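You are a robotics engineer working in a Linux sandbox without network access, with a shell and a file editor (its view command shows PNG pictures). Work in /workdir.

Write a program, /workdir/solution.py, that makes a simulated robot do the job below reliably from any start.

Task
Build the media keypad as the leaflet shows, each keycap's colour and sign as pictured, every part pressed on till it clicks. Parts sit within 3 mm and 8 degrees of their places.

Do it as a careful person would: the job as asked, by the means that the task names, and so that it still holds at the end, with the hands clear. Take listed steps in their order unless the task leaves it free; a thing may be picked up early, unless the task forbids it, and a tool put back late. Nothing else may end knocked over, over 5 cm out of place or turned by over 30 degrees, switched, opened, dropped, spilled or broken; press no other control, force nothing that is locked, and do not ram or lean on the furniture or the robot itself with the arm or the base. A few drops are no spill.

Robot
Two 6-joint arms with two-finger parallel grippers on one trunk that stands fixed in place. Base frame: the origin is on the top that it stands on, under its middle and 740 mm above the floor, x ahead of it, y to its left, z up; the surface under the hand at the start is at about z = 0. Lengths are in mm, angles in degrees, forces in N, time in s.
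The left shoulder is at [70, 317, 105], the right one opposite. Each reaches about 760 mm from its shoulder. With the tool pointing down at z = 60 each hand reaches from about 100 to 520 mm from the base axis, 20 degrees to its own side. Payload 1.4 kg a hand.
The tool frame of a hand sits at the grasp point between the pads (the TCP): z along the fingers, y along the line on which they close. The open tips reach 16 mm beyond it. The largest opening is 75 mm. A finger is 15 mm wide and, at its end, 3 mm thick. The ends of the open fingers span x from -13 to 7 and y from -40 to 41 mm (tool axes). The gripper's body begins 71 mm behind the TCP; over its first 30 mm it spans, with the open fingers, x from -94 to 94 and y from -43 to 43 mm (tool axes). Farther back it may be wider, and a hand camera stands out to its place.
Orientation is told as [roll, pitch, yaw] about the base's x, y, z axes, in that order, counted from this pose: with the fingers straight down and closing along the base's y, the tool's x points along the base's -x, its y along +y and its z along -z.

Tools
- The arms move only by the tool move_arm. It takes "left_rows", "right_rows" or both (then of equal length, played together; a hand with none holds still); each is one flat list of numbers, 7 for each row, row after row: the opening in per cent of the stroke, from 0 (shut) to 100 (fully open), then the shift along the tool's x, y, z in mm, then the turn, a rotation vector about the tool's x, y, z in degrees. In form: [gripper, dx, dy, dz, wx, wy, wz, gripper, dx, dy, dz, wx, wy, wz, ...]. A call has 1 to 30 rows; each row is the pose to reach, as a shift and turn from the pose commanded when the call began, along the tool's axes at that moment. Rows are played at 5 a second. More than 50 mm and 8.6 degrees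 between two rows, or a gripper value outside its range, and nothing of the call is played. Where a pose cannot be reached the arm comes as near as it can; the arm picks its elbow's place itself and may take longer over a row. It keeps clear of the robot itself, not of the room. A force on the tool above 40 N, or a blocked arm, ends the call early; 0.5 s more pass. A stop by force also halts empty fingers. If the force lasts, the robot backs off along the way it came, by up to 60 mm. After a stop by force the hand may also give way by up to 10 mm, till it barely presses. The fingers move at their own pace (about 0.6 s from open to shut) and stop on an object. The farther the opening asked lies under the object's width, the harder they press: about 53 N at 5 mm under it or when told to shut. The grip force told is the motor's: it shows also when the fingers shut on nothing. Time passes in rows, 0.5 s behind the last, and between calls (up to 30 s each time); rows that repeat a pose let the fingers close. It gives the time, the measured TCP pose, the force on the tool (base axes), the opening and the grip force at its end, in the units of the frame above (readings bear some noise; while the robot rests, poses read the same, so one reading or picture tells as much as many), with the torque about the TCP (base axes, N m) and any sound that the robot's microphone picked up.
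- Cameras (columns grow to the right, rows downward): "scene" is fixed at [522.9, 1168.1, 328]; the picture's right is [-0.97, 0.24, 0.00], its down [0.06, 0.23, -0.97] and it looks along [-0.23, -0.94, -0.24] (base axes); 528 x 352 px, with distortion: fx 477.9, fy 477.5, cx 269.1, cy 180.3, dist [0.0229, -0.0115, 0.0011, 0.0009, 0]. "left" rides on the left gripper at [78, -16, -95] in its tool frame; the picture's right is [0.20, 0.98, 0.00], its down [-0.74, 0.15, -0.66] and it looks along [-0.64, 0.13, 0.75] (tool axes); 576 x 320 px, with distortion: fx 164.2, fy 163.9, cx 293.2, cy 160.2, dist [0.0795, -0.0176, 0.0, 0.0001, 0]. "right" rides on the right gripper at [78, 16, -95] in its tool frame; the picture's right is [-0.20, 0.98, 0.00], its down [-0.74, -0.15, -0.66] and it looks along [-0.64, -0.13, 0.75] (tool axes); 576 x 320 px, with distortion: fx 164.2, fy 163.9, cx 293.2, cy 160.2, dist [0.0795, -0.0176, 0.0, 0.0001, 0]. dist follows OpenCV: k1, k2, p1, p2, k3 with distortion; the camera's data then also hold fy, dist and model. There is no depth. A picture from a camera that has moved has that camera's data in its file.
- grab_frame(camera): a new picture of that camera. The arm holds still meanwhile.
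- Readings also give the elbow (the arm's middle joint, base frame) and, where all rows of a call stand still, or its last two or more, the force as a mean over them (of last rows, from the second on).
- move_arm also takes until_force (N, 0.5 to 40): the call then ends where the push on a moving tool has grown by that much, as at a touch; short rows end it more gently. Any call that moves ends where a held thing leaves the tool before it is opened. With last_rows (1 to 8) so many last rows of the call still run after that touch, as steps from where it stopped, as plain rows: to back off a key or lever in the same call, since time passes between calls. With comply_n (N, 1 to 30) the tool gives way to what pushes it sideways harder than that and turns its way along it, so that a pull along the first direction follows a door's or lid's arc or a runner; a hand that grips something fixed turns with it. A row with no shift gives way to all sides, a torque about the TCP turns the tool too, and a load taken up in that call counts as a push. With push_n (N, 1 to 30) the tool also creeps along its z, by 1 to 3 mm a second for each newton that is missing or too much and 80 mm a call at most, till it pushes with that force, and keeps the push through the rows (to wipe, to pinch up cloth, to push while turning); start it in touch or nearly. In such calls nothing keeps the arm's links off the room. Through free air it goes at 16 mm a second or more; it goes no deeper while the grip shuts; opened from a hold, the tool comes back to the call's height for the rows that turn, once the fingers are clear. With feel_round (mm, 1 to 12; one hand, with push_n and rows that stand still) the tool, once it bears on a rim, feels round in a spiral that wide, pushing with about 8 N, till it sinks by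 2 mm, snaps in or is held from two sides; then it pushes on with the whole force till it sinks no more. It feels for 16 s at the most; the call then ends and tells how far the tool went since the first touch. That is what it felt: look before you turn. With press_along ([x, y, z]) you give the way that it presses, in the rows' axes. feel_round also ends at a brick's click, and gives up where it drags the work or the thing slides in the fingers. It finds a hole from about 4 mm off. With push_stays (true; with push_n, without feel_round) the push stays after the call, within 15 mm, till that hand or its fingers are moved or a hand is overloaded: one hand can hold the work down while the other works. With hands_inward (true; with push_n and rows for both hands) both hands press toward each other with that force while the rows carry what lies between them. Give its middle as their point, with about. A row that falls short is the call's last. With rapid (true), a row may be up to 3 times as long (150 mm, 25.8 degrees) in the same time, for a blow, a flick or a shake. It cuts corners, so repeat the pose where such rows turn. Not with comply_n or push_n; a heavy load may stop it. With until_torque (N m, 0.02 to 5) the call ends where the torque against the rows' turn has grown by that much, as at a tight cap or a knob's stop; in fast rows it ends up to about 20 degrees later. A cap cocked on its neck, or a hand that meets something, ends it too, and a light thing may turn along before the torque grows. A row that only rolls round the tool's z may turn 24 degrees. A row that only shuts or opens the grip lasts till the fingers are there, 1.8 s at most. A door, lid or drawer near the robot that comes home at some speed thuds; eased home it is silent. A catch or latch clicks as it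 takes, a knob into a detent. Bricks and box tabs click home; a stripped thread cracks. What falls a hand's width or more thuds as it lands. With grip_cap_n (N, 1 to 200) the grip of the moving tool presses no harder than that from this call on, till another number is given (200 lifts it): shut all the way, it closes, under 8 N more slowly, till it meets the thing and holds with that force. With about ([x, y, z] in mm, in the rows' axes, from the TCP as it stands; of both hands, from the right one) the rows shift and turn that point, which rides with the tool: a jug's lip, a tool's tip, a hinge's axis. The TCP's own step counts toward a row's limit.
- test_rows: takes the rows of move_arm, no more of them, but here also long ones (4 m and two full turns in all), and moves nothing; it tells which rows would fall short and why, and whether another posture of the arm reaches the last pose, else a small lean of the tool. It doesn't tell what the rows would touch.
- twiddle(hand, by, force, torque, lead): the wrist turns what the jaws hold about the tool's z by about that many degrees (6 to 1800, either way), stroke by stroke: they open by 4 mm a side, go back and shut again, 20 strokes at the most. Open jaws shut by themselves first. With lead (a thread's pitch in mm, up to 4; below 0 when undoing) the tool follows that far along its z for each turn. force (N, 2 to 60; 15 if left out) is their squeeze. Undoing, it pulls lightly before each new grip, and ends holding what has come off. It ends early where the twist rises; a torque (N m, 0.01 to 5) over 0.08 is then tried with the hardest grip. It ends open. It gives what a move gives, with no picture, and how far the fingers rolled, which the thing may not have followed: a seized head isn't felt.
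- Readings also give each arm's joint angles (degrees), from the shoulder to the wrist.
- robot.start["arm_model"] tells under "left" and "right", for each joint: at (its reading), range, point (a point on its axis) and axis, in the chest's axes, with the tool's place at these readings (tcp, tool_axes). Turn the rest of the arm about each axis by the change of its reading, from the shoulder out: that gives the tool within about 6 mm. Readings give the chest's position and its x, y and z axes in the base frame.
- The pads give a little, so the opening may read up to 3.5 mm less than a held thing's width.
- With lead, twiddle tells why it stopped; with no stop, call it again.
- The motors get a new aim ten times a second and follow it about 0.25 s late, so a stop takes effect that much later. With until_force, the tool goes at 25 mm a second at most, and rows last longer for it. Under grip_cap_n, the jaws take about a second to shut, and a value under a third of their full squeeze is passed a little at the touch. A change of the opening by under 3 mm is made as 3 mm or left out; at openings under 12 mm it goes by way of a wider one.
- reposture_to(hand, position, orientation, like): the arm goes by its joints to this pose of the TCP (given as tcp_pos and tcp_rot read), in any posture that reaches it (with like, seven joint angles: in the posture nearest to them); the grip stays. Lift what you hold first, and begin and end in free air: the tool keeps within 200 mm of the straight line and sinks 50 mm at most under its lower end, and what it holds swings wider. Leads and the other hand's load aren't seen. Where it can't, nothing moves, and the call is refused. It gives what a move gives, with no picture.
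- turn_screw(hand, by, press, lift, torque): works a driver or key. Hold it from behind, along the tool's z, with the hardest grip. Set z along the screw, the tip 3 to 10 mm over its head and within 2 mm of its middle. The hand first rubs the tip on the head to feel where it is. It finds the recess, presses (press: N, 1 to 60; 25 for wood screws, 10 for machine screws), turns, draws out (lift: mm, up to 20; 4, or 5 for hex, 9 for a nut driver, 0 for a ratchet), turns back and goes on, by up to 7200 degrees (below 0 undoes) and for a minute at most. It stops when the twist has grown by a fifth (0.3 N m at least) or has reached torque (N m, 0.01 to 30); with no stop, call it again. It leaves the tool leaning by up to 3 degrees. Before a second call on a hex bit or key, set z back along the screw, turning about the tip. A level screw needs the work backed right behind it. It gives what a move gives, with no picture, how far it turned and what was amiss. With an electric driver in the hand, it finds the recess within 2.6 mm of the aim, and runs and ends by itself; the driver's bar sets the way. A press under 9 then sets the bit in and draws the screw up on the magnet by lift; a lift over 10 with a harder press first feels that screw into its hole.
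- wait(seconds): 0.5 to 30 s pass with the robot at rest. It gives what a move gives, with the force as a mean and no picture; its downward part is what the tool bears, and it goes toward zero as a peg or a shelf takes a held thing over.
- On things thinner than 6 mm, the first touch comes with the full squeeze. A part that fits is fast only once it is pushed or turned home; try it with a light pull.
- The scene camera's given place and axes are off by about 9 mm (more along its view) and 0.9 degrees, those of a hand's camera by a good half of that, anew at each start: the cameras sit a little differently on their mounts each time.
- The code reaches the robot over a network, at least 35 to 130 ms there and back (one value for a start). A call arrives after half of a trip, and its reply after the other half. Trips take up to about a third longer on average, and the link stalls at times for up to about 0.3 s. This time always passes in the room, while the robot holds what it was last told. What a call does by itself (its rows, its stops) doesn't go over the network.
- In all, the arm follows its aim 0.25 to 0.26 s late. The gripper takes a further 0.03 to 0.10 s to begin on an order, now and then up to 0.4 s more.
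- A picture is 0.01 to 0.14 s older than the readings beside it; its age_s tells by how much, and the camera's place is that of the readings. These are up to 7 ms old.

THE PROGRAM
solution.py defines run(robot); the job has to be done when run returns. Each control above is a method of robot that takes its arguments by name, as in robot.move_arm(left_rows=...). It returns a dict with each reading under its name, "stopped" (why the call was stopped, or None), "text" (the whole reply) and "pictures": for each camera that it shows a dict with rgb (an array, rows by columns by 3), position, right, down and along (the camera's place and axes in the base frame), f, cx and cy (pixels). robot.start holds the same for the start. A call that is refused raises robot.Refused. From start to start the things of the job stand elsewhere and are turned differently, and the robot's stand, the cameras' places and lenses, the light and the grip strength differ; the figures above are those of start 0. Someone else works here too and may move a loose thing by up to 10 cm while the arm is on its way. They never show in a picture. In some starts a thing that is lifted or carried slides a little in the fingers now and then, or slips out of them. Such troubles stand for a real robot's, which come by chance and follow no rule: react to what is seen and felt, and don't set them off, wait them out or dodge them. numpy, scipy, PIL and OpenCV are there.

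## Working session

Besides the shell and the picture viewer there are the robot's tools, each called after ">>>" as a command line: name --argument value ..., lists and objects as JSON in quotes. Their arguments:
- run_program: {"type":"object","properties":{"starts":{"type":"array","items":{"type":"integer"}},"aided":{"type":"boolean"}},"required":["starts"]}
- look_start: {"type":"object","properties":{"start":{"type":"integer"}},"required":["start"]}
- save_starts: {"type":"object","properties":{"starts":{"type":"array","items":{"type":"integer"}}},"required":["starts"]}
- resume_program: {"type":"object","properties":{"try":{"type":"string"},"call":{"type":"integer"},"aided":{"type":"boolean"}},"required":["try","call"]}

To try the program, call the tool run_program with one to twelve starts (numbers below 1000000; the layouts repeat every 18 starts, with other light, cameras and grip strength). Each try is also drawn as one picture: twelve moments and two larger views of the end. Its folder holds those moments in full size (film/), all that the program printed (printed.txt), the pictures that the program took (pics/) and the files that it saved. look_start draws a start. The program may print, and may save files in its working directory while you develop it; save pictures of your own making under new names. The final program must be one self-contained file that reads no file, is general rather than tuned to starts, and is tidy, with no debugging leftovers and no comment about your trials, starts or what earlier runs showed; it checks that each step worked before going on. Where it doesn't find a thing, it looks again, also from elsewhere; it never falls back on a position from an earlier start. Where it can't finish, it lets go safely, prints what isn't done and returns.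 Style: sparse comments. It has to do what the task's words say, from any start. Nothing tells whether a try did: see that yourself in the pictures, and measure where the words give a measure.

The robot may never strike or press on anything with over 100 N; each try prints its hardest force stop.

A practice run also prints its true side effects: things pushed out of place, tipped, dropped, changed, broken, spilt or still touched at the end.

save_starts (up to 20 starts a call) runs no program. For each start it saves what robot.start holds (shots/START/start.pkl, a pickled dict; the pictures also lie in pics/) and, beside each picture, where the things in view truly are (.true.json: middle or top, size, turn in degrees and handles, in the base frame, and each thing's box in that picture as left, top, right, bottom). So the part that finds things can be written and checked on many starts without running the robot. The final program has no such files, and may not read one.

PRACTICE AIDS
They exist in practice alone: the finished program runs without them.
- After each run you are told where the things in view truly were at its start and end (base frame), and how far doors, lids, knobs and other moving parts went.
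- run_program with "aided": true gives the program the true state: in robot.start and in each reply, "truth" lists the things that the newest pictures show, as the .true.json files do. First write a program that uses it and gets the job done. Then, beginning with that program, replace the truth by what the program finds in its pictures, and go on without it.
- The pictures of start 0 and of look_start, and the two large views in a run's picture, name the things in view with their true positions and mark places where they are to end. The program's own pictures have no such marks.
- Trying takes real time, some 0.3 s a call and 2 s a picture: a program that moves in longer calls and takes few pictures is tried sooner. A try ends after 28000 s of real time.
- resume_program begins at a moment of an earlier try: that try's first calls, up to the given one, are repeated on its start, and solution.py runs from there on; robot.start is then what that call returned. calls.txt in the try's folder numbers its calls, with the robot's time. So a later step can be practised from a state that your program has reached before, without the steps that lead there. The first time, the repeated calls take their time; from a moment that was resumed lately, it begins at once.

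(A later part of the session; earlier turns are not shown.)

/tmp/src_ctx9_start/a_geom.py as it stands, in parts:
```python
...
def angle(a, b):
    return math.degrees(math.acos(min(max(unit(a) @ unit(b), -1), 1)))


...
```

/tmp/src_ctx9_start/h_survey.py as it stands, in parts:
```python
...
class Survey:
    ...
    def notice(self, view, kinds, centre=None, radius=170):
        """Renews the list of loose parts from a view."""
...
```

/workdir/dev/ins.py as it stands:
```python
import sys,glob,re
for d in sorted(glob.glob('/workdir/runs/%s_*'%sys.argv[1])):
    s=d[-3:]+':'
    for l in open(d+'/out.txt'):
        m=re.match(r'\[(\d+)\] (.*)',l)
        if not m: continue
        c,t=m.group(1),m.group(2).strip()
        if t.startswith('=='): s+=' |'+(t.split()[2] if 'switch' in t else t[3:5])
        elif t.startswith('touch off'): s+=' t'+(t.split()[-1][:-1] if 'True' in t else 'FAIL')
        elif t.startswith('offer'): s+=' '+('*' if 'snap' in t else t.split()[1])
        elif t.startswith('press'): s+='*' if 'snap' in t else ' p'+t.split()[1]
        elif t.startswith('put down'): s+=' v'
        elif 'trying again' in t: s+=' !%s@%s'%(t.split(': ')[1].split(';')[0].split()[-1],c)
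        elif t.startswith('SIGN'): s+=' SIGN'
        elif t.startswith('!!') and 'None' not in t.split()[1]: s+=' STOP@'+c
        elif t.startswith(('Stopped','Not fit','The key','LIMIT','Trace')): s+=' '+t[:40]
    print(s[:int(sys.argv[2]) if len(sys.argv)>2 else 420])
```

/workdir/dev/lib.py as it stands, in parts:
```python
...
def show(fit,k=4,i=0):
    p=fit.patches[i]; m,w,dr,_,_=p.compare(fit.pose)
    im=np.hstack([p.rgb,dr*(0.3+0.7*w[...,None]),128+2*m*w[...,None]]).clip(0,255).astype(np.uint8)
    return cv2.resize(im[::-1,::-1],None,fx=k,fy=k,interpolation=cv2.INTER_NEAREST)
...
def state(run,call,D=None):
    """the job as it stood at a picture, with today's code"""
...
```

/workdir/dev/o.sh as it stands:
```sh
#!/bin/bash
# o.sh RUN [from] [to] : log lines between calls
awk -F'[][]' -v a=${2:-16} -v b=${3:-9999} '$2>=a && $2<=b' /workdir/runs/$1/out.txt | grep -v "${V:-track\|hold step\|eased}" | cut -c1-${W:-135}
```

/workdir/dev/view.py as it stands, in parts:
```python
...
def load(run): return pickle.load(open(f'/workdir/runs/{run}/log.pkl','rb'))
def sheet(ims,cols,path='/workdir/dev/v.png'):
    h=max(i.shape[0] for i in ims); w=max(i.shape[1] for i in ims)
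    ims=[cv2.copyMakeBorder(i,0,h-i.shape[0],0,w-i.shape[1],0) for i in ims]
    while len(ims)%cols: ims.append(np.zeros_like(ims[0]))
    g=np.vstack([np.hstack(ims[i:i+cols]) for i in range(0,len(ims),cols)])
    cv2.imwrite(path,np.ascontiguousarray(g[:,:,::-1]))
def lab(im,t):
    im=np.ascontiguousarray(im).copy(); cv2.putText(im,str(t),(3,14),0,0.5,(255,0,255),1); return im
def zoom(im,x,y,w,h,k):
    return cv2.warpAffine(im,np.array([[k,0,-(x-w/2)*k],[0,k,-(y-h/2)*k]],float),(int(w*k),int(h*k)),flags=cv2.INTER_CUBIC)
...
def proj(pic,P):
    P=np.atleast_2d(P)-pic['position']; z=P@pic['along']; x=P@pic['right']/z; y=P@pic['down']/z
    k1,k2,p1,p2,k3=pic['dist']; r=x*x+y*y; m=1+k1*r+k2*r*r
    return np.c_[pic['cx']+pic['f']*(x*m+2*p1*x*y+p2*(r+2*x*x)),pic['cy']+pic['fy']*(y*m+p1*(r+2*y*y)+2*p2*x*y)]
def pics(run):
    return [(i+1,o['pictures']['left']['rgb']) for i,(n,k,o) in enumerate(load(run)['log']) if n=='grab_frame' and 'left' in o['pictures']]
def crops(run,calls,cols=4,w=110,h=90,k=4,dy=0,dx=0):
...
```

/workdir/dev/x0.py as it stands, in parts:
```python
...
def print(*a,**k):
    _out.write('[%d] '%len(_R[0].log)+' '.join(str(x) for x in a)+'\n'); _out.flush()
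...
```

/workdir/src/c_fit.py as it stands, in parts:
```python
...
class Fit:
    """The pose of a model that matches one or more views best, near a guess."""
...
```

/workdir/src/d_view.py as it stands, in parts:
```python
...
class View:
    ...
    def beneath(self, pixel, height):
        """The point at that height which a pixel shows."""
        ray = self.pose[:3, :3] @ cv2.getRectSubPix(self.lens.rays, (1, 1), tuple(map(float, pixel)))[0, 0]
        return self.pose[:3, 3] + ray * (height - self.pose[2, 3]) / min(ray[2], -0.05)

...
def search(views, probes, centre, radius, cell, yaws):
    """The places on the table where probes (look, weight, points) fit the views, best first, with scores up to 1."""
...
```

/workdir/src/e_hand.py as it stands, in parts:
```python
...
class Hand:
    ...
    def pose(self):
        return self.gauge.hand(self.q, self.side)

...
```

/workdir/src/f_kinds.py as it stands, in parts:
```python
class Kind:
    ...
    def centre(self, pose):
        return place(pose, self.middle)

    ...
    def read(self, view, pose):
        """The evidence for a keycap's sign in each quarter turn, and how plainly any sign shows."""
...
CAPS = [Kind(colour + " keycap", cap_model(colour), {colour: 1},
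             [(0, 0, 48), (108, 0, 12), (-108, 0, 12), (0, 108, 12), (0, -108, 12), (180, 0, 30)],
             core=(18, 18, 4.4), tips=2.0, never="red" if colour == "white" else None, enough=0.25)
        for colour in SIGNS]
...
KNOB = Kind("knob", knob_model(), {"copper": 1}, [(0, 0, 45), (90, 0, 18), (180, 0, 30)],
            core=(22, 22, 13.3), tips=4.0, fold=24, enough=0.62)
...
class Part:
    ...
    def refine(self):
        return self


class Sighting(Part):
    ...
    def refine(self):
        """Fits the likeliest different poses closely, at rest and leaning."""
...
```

>>> run_program --starts '[185,186,187,188]' --aided true

```text
start 185: the program ran to its end; ended at 2020 s after 1101 calls; force stops 0; side effects: none; picture: runs/034_start185/film.png
truly, at the start (base frame, mm): keypad case middle [298.0, 308.0, 14.0], turned 125.0 degrees; key switch middle [593.0, 388.0, 8.0], turned -156.0 degrees; key switch middle [541.0, 404.0, 8.0], turned 54.0 degrees; key switch middle [607.0, 448.0, 8.0], turned -172.0 degrees; key switch middle [547.0, 574.0, 14.0], turned -123.0 degrees; key switch middle [432.0, 497.0, 8.0], turned 142.0 degrees; key switch middle [480.0, 537.0, 8.0], turned -132.0 degrees; blue keycap middle [160.0, 191.0, 9.0], turned -130.0 degrees; green keycap middle [228.0, 197.0, 9.0], turned -130.0 degrees; purple keycap middle [129.0, 155.0, 9.0], turned -130.0 degrees; yellow keycap middle [165.0, 124.0, 9.0], turned -130.0 degrees; red keycap middle [191.0, 228.0, 9.0], turned -130.0 degrees; white keycap middle [197.0, 160.0, 9.0], turned -130.0 degrees; display module middle [430.0, 373.0, 6.0], turned 166.0 degrees; copper knob middle [115.0, 101.0, 12.0], turned -130.0 degrees; keypad leaflet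 middle [490.0, 58.0, 133.0], turned -124.0 degrees
truly, at the end (base frame, mm): keypad case middle [296.0, 308.0, 14.0], turned 127.0 degrees; key switch middle [593.0, 388.0, 8.0], turned -156.0 degrees; key switch middle [607.0, 448.0, 8.0], turned -172.0 degrees; key switch middle [295.0, 278.0, 19.0], turned 127.0 degrees; blue keycap middle [306.0, 263.0, 28.0], turned 126.0 degrees; green keycap middle [295.0, 278.0, 28.0], turned 126.0 degrees; purple keycap middle [129.0, 155.0, 9.0], turned -130.0 degrees; yellow keycap middle [165.0, 123.0, 9.0], turned -130.0 degrees; red keycap middle [191.0, 228.0, 9.0], turned -130.0 degrees; white keycap middle [196.0, 160.0, 9.0], turned -130.0 degrees; display module middle [258.0, 327.0, 20.0], turned 127.0 degrees; copper knob middle [345.0, 422.0, 8.0], turned 93.0 degrees; switch holder middle [529.0, 498.0, 6.0], turned -123.0 degrees; keycap tray middle [162.0, 157.0, 5.0], turned -130.0 degrees; keypad leaflet middle [490.0, 58.0, 133.0], turned -124.0 degrees; yellow polishing cloth middle [766.0, 380.0, 18.0], its own corners [[804.0, 313.0, 1.0], [874.0, 362.0, 7.0], [690.0, 423.0, 1.0], [671.0, 297.0, 1.0]], 29% lying open

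start 186: the program ran to its end; ended at 883 s after 810 calls; force stops 0; side effects: none; picture: runs/034_start186/film.png
truly, at the start (base frame, mm): keypad case middle [329.0, 291.0, 14.0], turned 2.0 degrees; key switch middle [567.0, 394.0, 8.0], turned 135.0 degrees; key switch middle [612.0, 485.0, 8.0], turned -89.0 degrees; key switch middle [557.0, 431.0, 8.0], turned -12.0 degrees; key switch middle [394.0, 401.0, 8.0], turned -92.0 degrees; key switch middle [445.0, 515.0, 8.0], turned -132.0 degrees; key switch middle [462.0, 468.0, 14.0], turned -135.0 degrees; blue keycap middle [153.0, 188.0, 9.0], turned -145.0 degrees; green keycap middle [220.0, 176.0, 9.0], turned -145.0 degrees; purple keycap middle [114.0, 160.0, 9.0], turned -145.0 degrees; yellow keycap middle [141.0, 121.0, 9.0], turned -145.0 degrees; red keycap middle [192.0, 216.0, 9.0], turned -145.0 degrees; white keycap middle [181.0, 149.0, 9.0], turned -145.0 degrees; display module middle [510.0, 589.0, 10.0], turned 55.0 degrees; copper knob middle [87.0, 112.0, 12.0], turned -145.0 degrees; keypad leaflet middle [458.0, 34.0, 133.0], turned -142.0 degrees
truly, at the end (base frame, mm): keypad case middle [329.0, 291.0, 14.0], turned 2.0 degrees; key switch middle [567.0, 394.0, 8.0], turned 135.0 degrees; key switch middle [612.0, 485.0, 8.0], turned -89.0 degrees; key switch middle [557.0, 431.0, 8.0], turned -12.0 degrees; key switch middle [287.0, 308.0, 19.0], turned 2.0 degrees; key switch middle [445.0, 515.0, 8.0], turned -132.0 degrees; key switch middle [373.0, 491.0, 8.0], turned 0.0 degrees; blue keycap middle [153.0, 188.0, 9.0], turned -145.0 degrees; green keycap middle [220.0, 176.0, 9.0], turned -145.0 degrees; purple keycap middle [114.0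, 160.0, 9.0], turned -145.0 degrees; yellow keycap middle [141.0, 121.0, 9.0], turned -145.0 degrees; red keycap middle [192.0, 216.0, 9.0], turned -145.0 degrees; white keycap middle [181.0, 149.0, 9.0], turned -145.0 degrees; display module middle [510.0, 589.0, 10.0], turned 55.0 degrees; copper knob middle [87.0, 112.0, 12.0], turned -145.0 degrees; switch holder middle [495.0, 467.0, 6.0], turned -135.0 degrees

start 187: the program ran to its end; ended at 1420 s after 603 calls; force stops 0; side effects: none; picture: runs/034_start187/film.png
truly, at the start (base frame, mm): keypad case middle [315.0, 311.0, 14.0], turned 165.0 degrees; key switch middle [569.0, 380.0, 8.0], turned 13.0 degrees; key switch middle [524.0, 406.0, 8.0], turned -82.0 degrees; key switch middle [589.0, 439.0, 8.0], turned 79.0 degrees; key switch middle [530.0, 536.0, 14.0], turned -135.0 degrees; key switch middle [558.0, 572.0, 8.0], turned 30.0 degrees; key switch middle [516.0, 594.0, 8.0], turned 93.0 degrees; blue keycap middle [175.0, 174.0, 9.0], turned -147.0 degrees; green keycap middle [241.0, 159.0, 9.0], turned -147.0 degrees; purple keycap middle [135.0, 147.0, 9.0], turned -147.0 degrees; yellow keycap middle [161.0, 107.0, 9.0], turned -147.0 degrees; red keycap middle [215.0, 200.0, 9.0], turned -147.0 degrees; white keycap middle [201.0, 133.0, 9.0], turned -147.0 degrees; display module middle [381.0, 437.0, 10.0], turned 178.0 degrees; copper knob middle [106.0, 100.0, 12.0], turned -147.0 degrees; switch holder middle [495.0, 467.0, 6.0], turned -135.0 degrees
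truly, at the end (base frame, mm): keypad case middle [315.0, 311.0, 14.0], turned 165.0 degrees; key switch middle [569.0, 380.0, 8.0], turned 13.0 degrees; key switch middle [351.0, 282.0, 19.0], turned -15.0 degrees; key switch middle [589.0, 439.0, 8.0], turned 79.0 degrees; key switch middle [492.0, 491.0, 20.0], turned -168.0 degrees; key switch middle [558.0, 572.0, 8.0], turned 30.0 degrees; key switch middle [333.0, 287.0, 19.0], turned 165.0 degrees; blue keycap middle [361.0, 317.0, 22.0], turned 63.0 degrees; green keycap middle [241.0, 159.0, 9.0], turned -147.0 degrees; purple keycap middle [135.0, 147.0, 9.0], turned -147.0 degrees; yellow keycap middle [161.0, 107.0, 9.0], turned -147.0 degrees; red keycap middle [215.0, 200.0, 9.0], turned -147.0 degrees; white keycap middle [201.0, 133.0, 9.0], turned -147.0 degrees; display module middle [381.0, 437.0, 10.0], turned 179.0 degrees; copper knob middle [106.0, 100.0, 12.0], turned -147.0 degrees; switch holder middle [496.0, 466.0, 6.0], turned -135.0 degrees

start 188: the program ran to its end; ended at 944 s after 547 calls; force stops 0; side effects: none; picture: runs/034_start188/film.png
truly, at the start (base frame, mm): keypad case middle [388.0, 270.0, 14.0], turned 147.0 degrees; key switch middle [595.0, 526.0, 8.0], turned -141.0 degrees; key switch middle [613.0, 434.0, 8.0], turned 72.0 degrees; key switch middle [522.0, 399.0, 8.0], turned -20.0 degrees; key switch middle [549.0, 568.0, 9.0], turned -45.0 degrees; key switch middle [496.0, 502.0, 14.0], turned -135.0 degrees; key switch middle [470.0, 537.0, 8.0], turned -70.0 degrees; blue keycap middle [168.0, 172.0, 9.0], turned -138.0 degrees; green keycap middle [236.0, 168.0, 9.0], turned -138.0 degrees; purple keycap middle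 [132.0, 140.0, 9.0], turned -138.0 degrees; yellow keycap middle [164.0, 104.0, 9.0], turned -138.0 degrees; red keycap middle [204.0, 204.0, 9.0], turned -138.0 degrees; white keycap middle [200.0, 136.0, 9.0], turned -138.0 degrees; display module middle [487.0, 359.0, 6.0], turned 72.0 degrees; copper knob middle [111.0, 89.0, 12.0], turned -138.0 degrees; keypad leaflet middle [484.0, 58.0, 133.0], turned -140.0 degrees
truly, at the end (base frame, mm): keypad case middle [388.0, 270.0, 14.0], turned 147.0 degrees; key switch middle [595.0, 526.0, 8.0], turned -141.0 degrees; key switch middle [613.0, 434.0, 8.0], turned 72.0 degrees; key switch middle [524.0, 398.0, 8.0], turned -22.0 degrees; key switch middle [397.0, 242.0, 19.0], turned -123.0 degrees; key switch middle [505.0, 497.0, 13.0], turned -137.0 degrees; blue keycap middle [413.0, 232.0, 28.0], turned 147.0 degrees; green keycap middle [397.0, 242.0, 28.0], turned 145.0 degrees; purple keycap middle [92.0, 106.0, 9.0], turned -158.0 degrees; yellow keycap middle [162.0, 104.0, 9.0], turned -139.0 degrees; red keycap middle [203.0, 203.0, 9.0], turned -139.0 degrees; white keycap middle [198.0, 135.0, 9.0], turned -139.0 degrees; display module middle [346.0, 274.0, 20.0], turned 147.0 degrees; copper knob middle [367.0, 307.0, 25.0], turned 168.0 degrees; switch holder middle [502.0, 461.0, 6.0], turned -137.0 degrees; keypad leaflet middle [484.0, 58.0, 133.0], turned -140.0 degrees
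```

```bash
cd /workdir && python dev/ins.py 034 1100; V="eased\|sink\|hold step\|track\|settled\|wiggled\|feel" W=170 dev/o.sh 034_start186 60 200 | head -40; tail -5 runs/034_start186/out.txt | cut -c1-200
```

```text
185: |1 t-0.4 1.0* |2 !out@86 t-3.6 3.8 4.0 4.1 4.1 4.1 3.6 5.0 4.5 v t-0.8 1.1* |bl !out@237 !was@244 t-0.1 * |gr !out@292 t-0.4 * |di !out@343 !was@349 t0.9 * |kn !something@400 t1.6 !out@432 v t1.1 9.5 9.6 9.6 9.4 9.6 9.5 9.8 9.1 v t1.7 9.6 9.5 9.6 9.4 9.5 9.4 9.4 9.3 v t0.8 9.7 9.6 9.6 9.5 9.8 9.4 9.5 9.6 v t0.8 9.7 9.8 10.0 9.5 9.6 9.4 9.8 9.9 v t0.2 9.6 9.6 9.6 9.3 9.6 9.6 9.5 9.1 v t1.5 9.7 10.0 10.0 9.7 9.7 9.7 9.7 9.6 v t0.5 9.9 9.7 9.8 9.7 9.7 9.7 9.6 9.8 v LIMIT
186: |1 t-1.5 1.1* |2 t-0.8 9.2 tFAIL tFAIL v !way@119 tFAIL tFAIL tFAIL v !way@162 tFAIL tFAIL tFAIL v !way@205 tFAIL tFAIL tFAIL v !way@249 tFAIL tFAIL tFAIL v !way@292 tFAIL tFAIL tFAIL v !way@336 tFAIL tFAIL tFAIL v !way@380 tFAIL tFAIL tFAIL v !way@438 tFAIL tFAIL tFAIL v !way@482 tFAIL tFAIL tFAIL v !way@525 tFAIL tFAIL tFAIL v !way@582 tFAIL tFAIL tFAIL v !way@626 tFAIL tFAIL tFAIL v !way@670 tFAIL tFAIL tFAIL v !way@715 tFAIL tFAIL tFAIL v !way@758 tFAIL tFAIL tFAIL v !way@802 Stopped: the switch 2 could not be fitte v Not fitted: switch 2, blue keycap, green
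187: |1 t-2.0 2.0* |2 !out@80 !was@86 t-1.1 2.3* |bl t0.0 !out@166 !was@172 !was@184 !was@196 !was@234 !was@272 !was@310 !was@348 !was@386 !was@400 !was@412 !was@450 !was@488 !was@526 !was@564 !was@602 Stopped: the blue keycap could not be fi Not fitted: blue keycap, green keycap, d
188: |1 t0.2 1.1* |2 !out@74 !was@78 !nothing@95 v t-0.5 1.0* |bl !out@182 !was@186 !nothing@224 v v v t-0.5 * |gr !out@344 t-0.8 * |di v t1.0 !out@424 !was@429 v t0.3 * |kn !out@510 t0.4 * The keypad is built.
[78]   touch off True [0.6 -0.1 -0.8]
[80] DROP switch 2 over its place
[87]   offer 9.2 
[88]   TUG False
[102]   touch off False [0.0 0.0 0.0]
[115]   touch off False [0.0 0.0 0.0]
[115]   put down at [320 450] tilt hand 0 part 1
[119] switch 2: something lies in the way; trying again
[132]   touch off False [0.0 0.0 0.0]
[145]   touch off False [0.0 0.0 0.0]
[158]   touch off False [0.0 0.0 0.0]
[158]   put down at [290 493] tilt hand 0 part 1
[162] switch 2: something lies in the way; trying again
[175]   touch off False [0.0 0.0 0.0]
[188]   touch off False [0.0 0.0 0.0]
[802] switch 2: something lies in the way; trying again
[803] Stopped: the switch 2 could not be fitted.
[803]   put down at [372 480] tilt hand 0 part 1
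[807]   feel 7.9 F7
[810] Not fitted: switch 2, blue keycap, green keycap, display, knob
```

```bash
cd /workdir && V="eased\|sink\|hold step\|track\|settled\|wiggled\|feel\|TUG\|offer" W=170 dev/o.sh 034_start185 420 640 | head -30;  V="eased\|sink\|hold step\|track\|settled\|wiggled\|feel" W=190 dev/o.sh 034_start187 160 280; cd dev; python - <<'E'
import view as V
from view import *
def crop(run,calls,name):
    L=load(run)['log']; ims=[]
    for c in calls:
        o=L[c-1][2]; p=o['pictures']['left']; t=[t for t in o['truth'] if name in t['name']]
        if not t: ims.append(np.zeros((10,10,3),np.uint8)); continue
        b=t[0].get('box'); 
        u=proj(p,np.array(t[0]['centre']))[0] if b is None else ((b[0]+b[2])/2,(b[1]+b[3])/2)
        ims.append(lab(zoom(p['rgb'],u[0],u[1],130,100,3)[::-1,::-1],c))
    return ims
import re
cs=lambda run,a,b:[int(l[1:l.index(']')]) for l in open(f'../runs/{run}/out.txt') if 'examine' in l and a<=int(l[1:l.index(']')])<=b]
sheet(crop('034_start185',cs('034_start185',432,660)[:4],'knob')+crop('034_start187',cs('034_start187',166,240)[:8],'blue'),4)
E
```

```text
[425]   touch off True [-1.1 0.2 1.6]
[427] DROP knob over its place
[432] knob: it slipped out; trying again
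[436]   examine None copper[272 350 28] y-124 t90;
[438]   examine [260.3 351.8 27.9] y56 t90 m0.74 fl(16.8, False) lean0 moved 27.9 copper[272 350 28] y-124 t90;
[442]   examine [261.3 352.9 28.4] y56 t89 m0.80 fl(16.8, False) lean0 moved 1.6 displa[259 327 20] y125 t2; copper[272 350 28] y-124 t90;
[443]   grasp c7.6 p-34 sk0 o31 cov138 drop 0.5 r211
[450]   put down at [330 427] tilt hand 40 part 14
[460]   examine [333.8 428.1 7.7] y-3 t0 m0.82 fl(0, False) lean0 moved 3.9 
[460]   grasp c0.3 p0 sk0 o31 cov135 drop 3.5 r303
[475]   touch off True [-0.8 0.1 1.1]
[537]   put down at [332 427] tilt hand 0 part 1
[547]   examine [331.8 427.2 7.7] y-3 t0 m0.84 fl(0, False) lean0 moved 0.5 
[547]   grasp c0.2 p0 sk0 o31 cov135 drop 3.5 r300
[562]   touch off True [-1.2 0.2 1.7]
[628]   put down at [332 427] tilt hand 0 part 0
[638]   examine [330.7 422.6 7.4] y-1 t180 m0.80 fl(0, False) lean0 moved 4.4 
[160] DROP blue keycap over its place
[166] blue keycap: it slipped out; trying again
[170]   examine None key sw[351 282 19] y-15 t0; key sw[333 287 19] y165 t0;
[172]   examine None key sw[351 282 19] y-15 t0; key sw[333 287 19] y165 t0;
[172] blue keycap: it is not where it was; trying again
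[180]   examine None blue k[361 317 22] y63 t160;
[182]   examine None blue k[361 317 22] y63 t160;
[184] found holder [477 465 -135]
[184] blue keycap: it is not where it was; trying again
[192]   examine None blue k[361 317 22] y63 t160;
[194]   examine None blue k[361 317 22] y63 t160;
[196] found holder [477 465 -135]
[196] blue keycap: it is not where it was; trying again
[227]   examine None blue k[361 317 22] y63 t160;
[230]   examine None blue k[361 317 22] y63 t160;
[232]   examine None blue k[361 317 22] y63 t160;
[234] found holder [477 465 -135]
[234] blue keycap: it is not where it was; trying again
[265]   examine None blue k[361 317 22] y63 t160;
[268]   examine None blue k[361 317 22] y63 t160;
[270]   examine None blue k[361 317 22] y63 t160;
[272] found holder [477 465 -135]
[272] blue keycap: it is not where it was; trying again
```

View /workdir/dev/v.png

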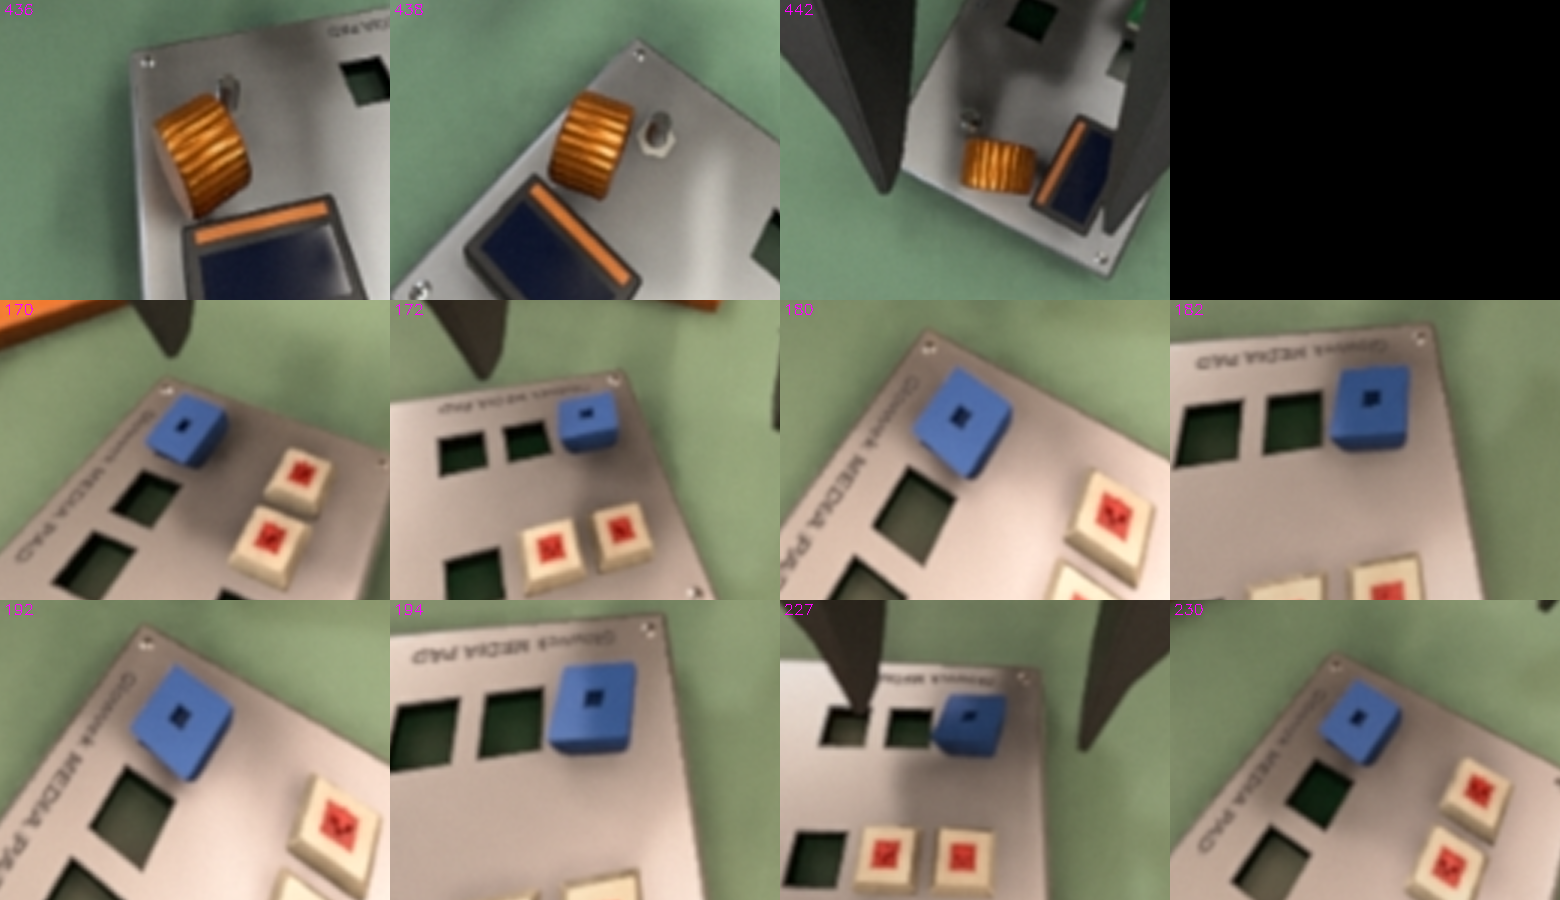

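```bash
cd /workdir/dev && cat > t76.py <<'E'
from lib import *
ims=[]
def dbg(run,calls,kind):
    D=V.load(run)
    for c in calls:
        J,v=state(run,c,D); S=J.survey; S.dropped=True
        t=[t for t in v.truth if kind.name in t['name']]
        near=v.beneath(v.lens.centre-(0,40),9)
        ps=[p for p in S.notice(v,[kind],near,110) if p.kind is kind]
        print(c,[(x['centre'],x['tilt']) for x in t],[(p.centre.round(),round(p.merit,2),round(angle(p.pose[:3,2],Z)),p.floor) for p in ps])
        for p in ps[:1]:
            p.refine(); print('    ->',p.centre.round(),round(p.merit,2),round(angle(p.pose[:3,2],Z)),p.floor,p.leans)
            ims.append(V.lab(show(Fit(kind.model,[p.view],p.pose,(.01,.01),((1,1),),around=p.around,ground=p.ground),2),c))
if __name__=='__main__':
    dbg('034_start187',[180,182,194,227],CAPS[0]); dbg('034_start185',[438,442,460,547,638],KNOB); dbg('033_start183',[301,304,306],CAPS[1])
    V.sheet(ims,3)
E
python t76.py; cat ../src/c_fit.py | sed -n 1,150p
```

```text
180 [([361.0, 317.0, 22.0], 160)] [(array([342., 317.,  29.]), np.float64(0.65), 0, (24.3, False))]
    -> [344. 317.  22.] 0.0 0 (16.8, False) False
182 [([361.0, 317.0, 22.0], 160)] []
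194 [([361.0, 317.0, 22.0], 160)] [(array([344., 318.,  22.]), np.float64(0.33), 180, (16.8, False))]
    -> [344. 318.  22.] 0.0 0 (16.8, False) False
227 [([361.0, 317.0, 22.0], 160)] []
438 [([272.0, 350.0, 28.0], 90)] [(array([261., 352.,  28.]), np.float64(0.79), 90, (16.8, False))]
    -> [260. 352.  28.] 0.77 90 (16.8, False) False
442 [([272.0, 350.0, 28.0], 90)] [(array([261., 353.,  28.]), np.float64(0.76), 90, (16.8, False))]
    -> [261. 353.  28.] 0.77 90 (16.8, False) False
460 [] [(array([334., 429.,   7.]), np.float64(0.85), 0, (0, False))]
    -> [334. 428.   8.] 0.82 0 (0, False) False
547 [] [(array([332., 427.,   7.]), np.float64(0.85), 0, (0, False))]
    -> [332. 427.   8.] 0.84 0 (0, False) False
638 [] [(array([330., 424.,   7.]), np.float64(0.83), 0, (0, False))]
    -> [331. 423.   7.] 0.8 180 (0, False) False
301 [([382.0, 259.0, 28.0], 0)] []
304 [([382.0, 259.0, 28.0], 0)] []
306 [([382.0, 259.0, 28.0], 0)] []
def blur(image, sigma):
    return cv2.GaussianBlur(image, (0, 0), sigma, borderType=cv2.BORDER_REPLICATE)


def ramp(value, low, high):
    return np.clip((value - low) / (high - low), 0, 1)


def local_colour(rgb, weight, sigma):
    """The colours of the weighted pixels, spread smoothly over the whole patch."""
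    both = np.dstack([rgb * weight[..., None], weight])
    h, w = weight.shape
    wide = blur(cv2.resize(both, (w // 3 + 1, h // 3 + 1), interpolation=cv2.INTER_AREA), sigma)
    mix = blur(both, sigma) + 0.02 * cv2.resize(wide, (w, h)) + 1e-4 * both.mean((0, 1))
    return mix[..., :3] / (mix[..., 3:] + 1e-12)


class Lens:
    def __init__(self, picture):
        self.f, self.centre = picture["f"], np.array([picture["cx"], picture["cy"]])
        self.focal = np.array([picture["f"], picture.get("fy", picture["f"])])
        self.dist = np.asarray(picture.get("dist", np.zeros(5)), float)
        self.shape = picture["rgb"].shape[:2]
        pixels = np.dstack(np.meshgrid(np.arange(self.shape[1]), np.arange(self.shape[0])))
        goal = (pixels - self.centre) / self.focal
        xy = goal.copy()
        for _ in range(25):
            xy += goal - self.distort(xy)
        self.rays = np.dstack([xy, np.ones(self.shape)]).astype(np.float32)
        self.reach = 1.1 * float(np.linalg.norm(xy, axis=2).max())

    def distort(self, xy):
        k1, k2, p1, p2, k3 = self.dist
        x, y = xy[..., 0], xy[..., 1]
        r = x * x + y * y
        gain = 1 + r * (k1 + r * (k2 + r * k3))
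        return np.stack([x * gain + 2 * p1 * x * y + p2 * (r + 2 * x * x),
                         y * gain + 2 * p2 * x * y + p1 * (r + 2 * y * y)], -1)

    def project(self, points):
        xy = points[..., :2] / np.maximum(points[..., 2:], 1.0)
        beyond = np.maximum(np.linalg.norm(xy, axis=-1, keepdims=True) / self.reach, 1)
        return self.distort(xy / beyond) * beyond * self.focal + self.centre


class Patch:
    """The part of a picture in which a model is compared with what is seen."""

    def __init__(self, view, model, around, scale, ground):
        self.view, self.model, self.scale = view, model, scale
        uv, margin = view.pixels(around), 5 + 4 * scale
        size = np.array(view.lens.shape[::-1])
        self.origin = np.clip(np.floor(uv.min(0)) - margin, 0, size - 8 * scale).astype(int)
        end = np.clip(np.ceil(uv.max(0)) + margin, self.origin + 8 * scale, size).astype(int)
        self.size = (end - self.origin) // scale
        self.rgb, self.rays = self.cut(view.rgb), self.cut(view.lens.rays)
        self.valid = self.cut(view.valid) > 0.99
        self.bare, self.suited = np.minimum(sum(self.cut(view.looks[look]) for look in ground), 1), {}
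        self.ground = self.valid & (self.bare > 0.8)
        if self.ground.mean() < 0.15:
            self.ground = self.valid
        self.sigma = math.hypot(PSF / scale, 0.5) if scale > 1 else PSF
        if scale > 1:
            self.rgb = blur(self.rgb, 0.5)

    def cut(self, image):
        (x, y), (w, h), k = self.origin, self.size, self.scale
        part = np.ascontiguousarray(image[y:y + h * k, x:x + w * k], np.float32)
        return cv2.resize(part, (int(w), int(h)), interpolation=cv2.INTER_AREA) if k > 1 else part

    def draw(self, pose):
        """Each region's share of each pixel, and the inverse depth."""
        model, lens = self.model, self.view.lens
        T = inverse(self.view.pose) @ pose
        eye = inverse(T)[:3, 3]
        clear = np.ones(self.size[::-1], np.float32)
        depth = np.zeros_like(clear)
        shares = {}
        for piece in sorted(model.pieces, key=lambda p: p.distance(eye)):
            gaps = piece.normals @ eye - piece.levels
            front = np.flatnonzero(gaps > 0.05)
            points = place(T, piece.points)
            uv = (lens.project(points) - self.origin + 0.5) / self.scale - 0.5
            x0, y0 = np.maximum(np.floor(uv.min(0)).astype(int) - 2, 0)
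            x1, y1 = np.minimum(np.ceil(uv.max(0)).astype(int) + 3, self.size)
            if x1 <= x0 or y1 <= y0 or not len(front) or points[:, 2].max() < 5:
                continue
            box = np.s_[y0:y1, x0:x1]
            rays = self.rays[box].reshape(-1, 3).T
            edges = np.flatnonzero(gaps[piece.owner] > 0.05)
            planes = cross(points[piece.edges[edges, 1]], points[piece.edges[edges, 0]])
            planes *= lens.f / self.scale / (np.linalg.norm(planes[:, :2], axis=1, keepdims=True) + 1e-9)
            outside = np.clip(0.5 - planes.astype(np.float32) @ rays, 0, 1)
            cover = np.maximum(1 - (piece.owner[edges] == front[:, None]).astype(np.float32) @ outside, 0)
            total = cover.sum(0)
            cover *= clear[box].ravel() / np.maximum(total, 1)
            slopes = (-(piece.normals[front] @ T[:3, :3].T) / gaps[front, None]).astype(np.float32)
            near, far = 1 / np.maximum([points[:, 2].min(), points[:, 2].max()], 20)
            depth[box] += (np.clip(slopes @ rays, far, near) * cover).sum(0).reshape(y1 - y0, -1)
            clear[box] *= 1 - np.minimum(total, 1).reshape(y1 - y0, -1)
            for face, part in zip(front, cover):
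                region = piece.regions[face]
                if region not in shares:
                    shares[region] = np.zeros_like(clear)
                shares[region][box] += part.reshape(y1 - y0, -1)
        return shares, clear, depth

    def compare(self, pose):
        """The misfit of each pixel, its weight, the synthetic picture and the inverse depth."""
        shares, clear, depth = self.draw(pose)
        clear = blur(clear, self.sigma)
        shares = {region: blur(share, self.sigma) for region, share in shares.items()}
        weight = self.valid.astype(np.float32)
        for region in [r for r in shares if r[0] == "mask"]:
            weight *= shares.pop(region) < 0.03
        drawn = clear[..., None] * local_colour(self.rgb, weight * self.ground * (clear > 0.93), 2.0)
        for region in [r for r in shares if r[1] is None]:
            share = shares.pop(region)
            drawn += share[..., None] * local_colour(self.rgb, weight * (share > 0.9), 1.5)
        strain, self.colours = 0.0, {}
        inside = (clear < 0.99) & (weight > 0)
        if shares and inside.any():
            names = list(shares)
            stack = np.stack([shares[name] for name in names], -1)
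            colours, strain = paint(names, stack[inside], (self.rgb - drawn)[inside], self.view.light, self.scale)
            drawn += stack @ colours
            self.colours = dict(zip(names, colours))
        self.inside, self.strain = inside, strain
        return self.rgb - drawn, weight, drawn, blur(depth, 1.5) / (blur(1 - clear, 1.3) + 1e-6), clear

    def suits(self, name):
        """For each pixel: 1 where it has a material's colour, less where another, -1 where it is ground."""
        if name not in self.suited:
            colour = np.array(PAINT[name], np.float32)
            shade = np.clip(self.rgb @ colour / (colour @ colour), 0.45, 1.5)[..., None]
            apart = np.linalg.norm(self.rgb - shade * colour, axis=2) / (np.linalg.norm(self.rgb, axis=2) + 50)
            alike = ramp(-apart, -0.3, -0.1)
            doubtful = alike * {"stripe": 1, "white": 0.7}.get(name, 0)
            self.suited[name] = ((1 - self.bare) * (1.1 * alike - 0.1) + self.bare * (doubtful - 1)) * self.valid
        return self.suited[name]

    def slide(self, pose, reach):
        """The best match of the model's colours within some pixels, and the shift that gives it."""
        shares = {}
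        for (name, _), share in self.draw(pose)[0].items():
            shares[name] = shares.get(name, 0) + share
        scores = np.zeros((2 * reach + 1,) * 2)
        for name, share in shares.items():
            x, y, w, h = cv2.boundingRect(np.uint8(share > 0.01))
            if w:
```

View /workdir/dev/v.png

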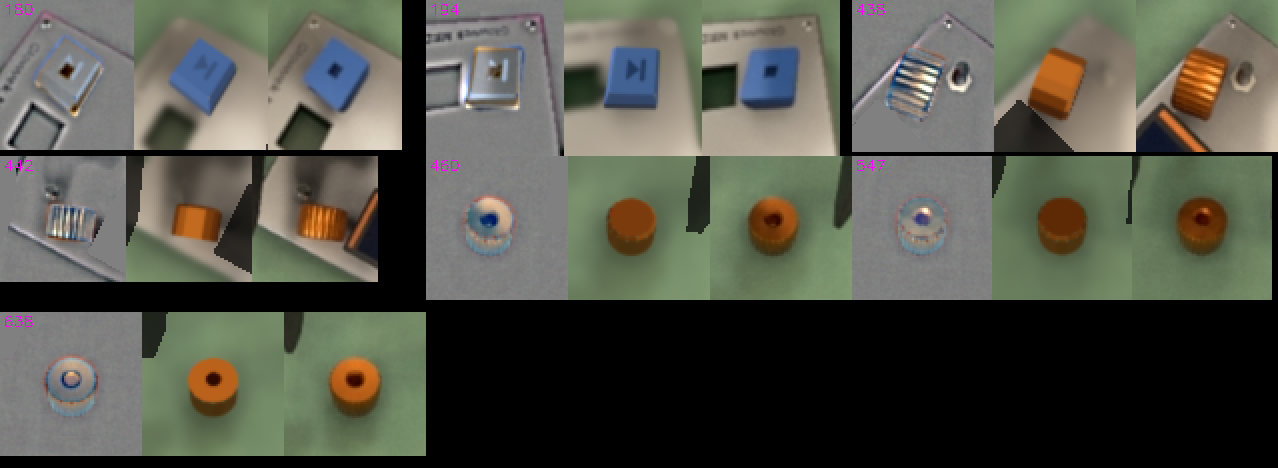

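```bash
cd /workdir && ls -d runs/02[3-9]* runs/03[0-2]* | wc -l; grep -H "slipped\|left the\|leaves" runs/02[3-9]*/out.txt runs/03[0-3]*/out.txt | cut -c1-150; echo; python - <<'E'
import glob,re
for f in sorted(glob.glob('/workdir/runs/03[0-3]*/out.txt')):
    L=open(f).read().split('\n'); prev=''
    for i,l in enumerate(L):
        m=re.search(r'hold step \[(.*?)\] \[(.*?)\]',l)
        if m and 'track case' in prev:
            d=list(map(float,m[1].split()))+list(map(float,m[2].split()))
            if max(map(abs,d[:3]))>2 or max(map(abs,d[3:]))>1.6: print(f.split('/')[-2],l[:110])
        m=re.search(r'touch off (\w+) \[(.*?)\]',l)
        if m and (m[1]=='False' or abs(float(m[2].split()[2]))>3): print(f.split('/')[-2],l[:110])
        prev=l
E
```

```text
43
runs/023_start111/out.txt:[181]    !! stopped in row 9 (left hand): the held thing left the tool; the commanded pose is now the measured one None F [1
runs/023_start111/out.txt:[181] switch 3: it slipped out; trying again
runs/024_start135/out.txt:[199]    !! stopped in row 2 (left hand): the held thing left the tool; the commanded pose is now the measured one None F [-
runs/030_start157/out.txt:[79]    !! stopped in row 4 (left hand): the held thing left the tool; the commanded pose is now the measured one None F [-1
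runs/030_start157/out.txt:[79] switch 2: it slipped out; trying again
runs/030_start157/out.txt:[344]    !! stopped in row 4 (left hand): the held thing left the tool; the commanded pose is now the measured one None F [-
runs/030_start157/out.txt:[344] switch 5: it slipped out; trying again

030_start155 [88]   touch off True [2.6 -0.6 -3.6]
030_start155 [294]   touch off True [2.5 -0.5 -3.3]
030_start157 [548]    hold step [0.5 -0.3 -0.1] [0.6 -0.2 -3.3] at [10.7 -0.6 18.4] w 18.0 sure True
030_start157 [550]    hold step [0.3 0.1 -0.0] [0.8 -0.4 -3.7] at [10.5 -0.2 18.4] w 18.0 sure True
031_start174 [264]   touch off True [2.5 -0.4 -3.5]
031_start179 [185]    hold step [2.5 0.3 -0.2] [-0.1 0.4 0.4] at [2.8 0.5 16.0] w 14.4 sure True
033_start184 [208]   touch off False [0.0 0.0 0.0]
033_start184 [222]   touch off True [-3.2 0.7 4.5]
```

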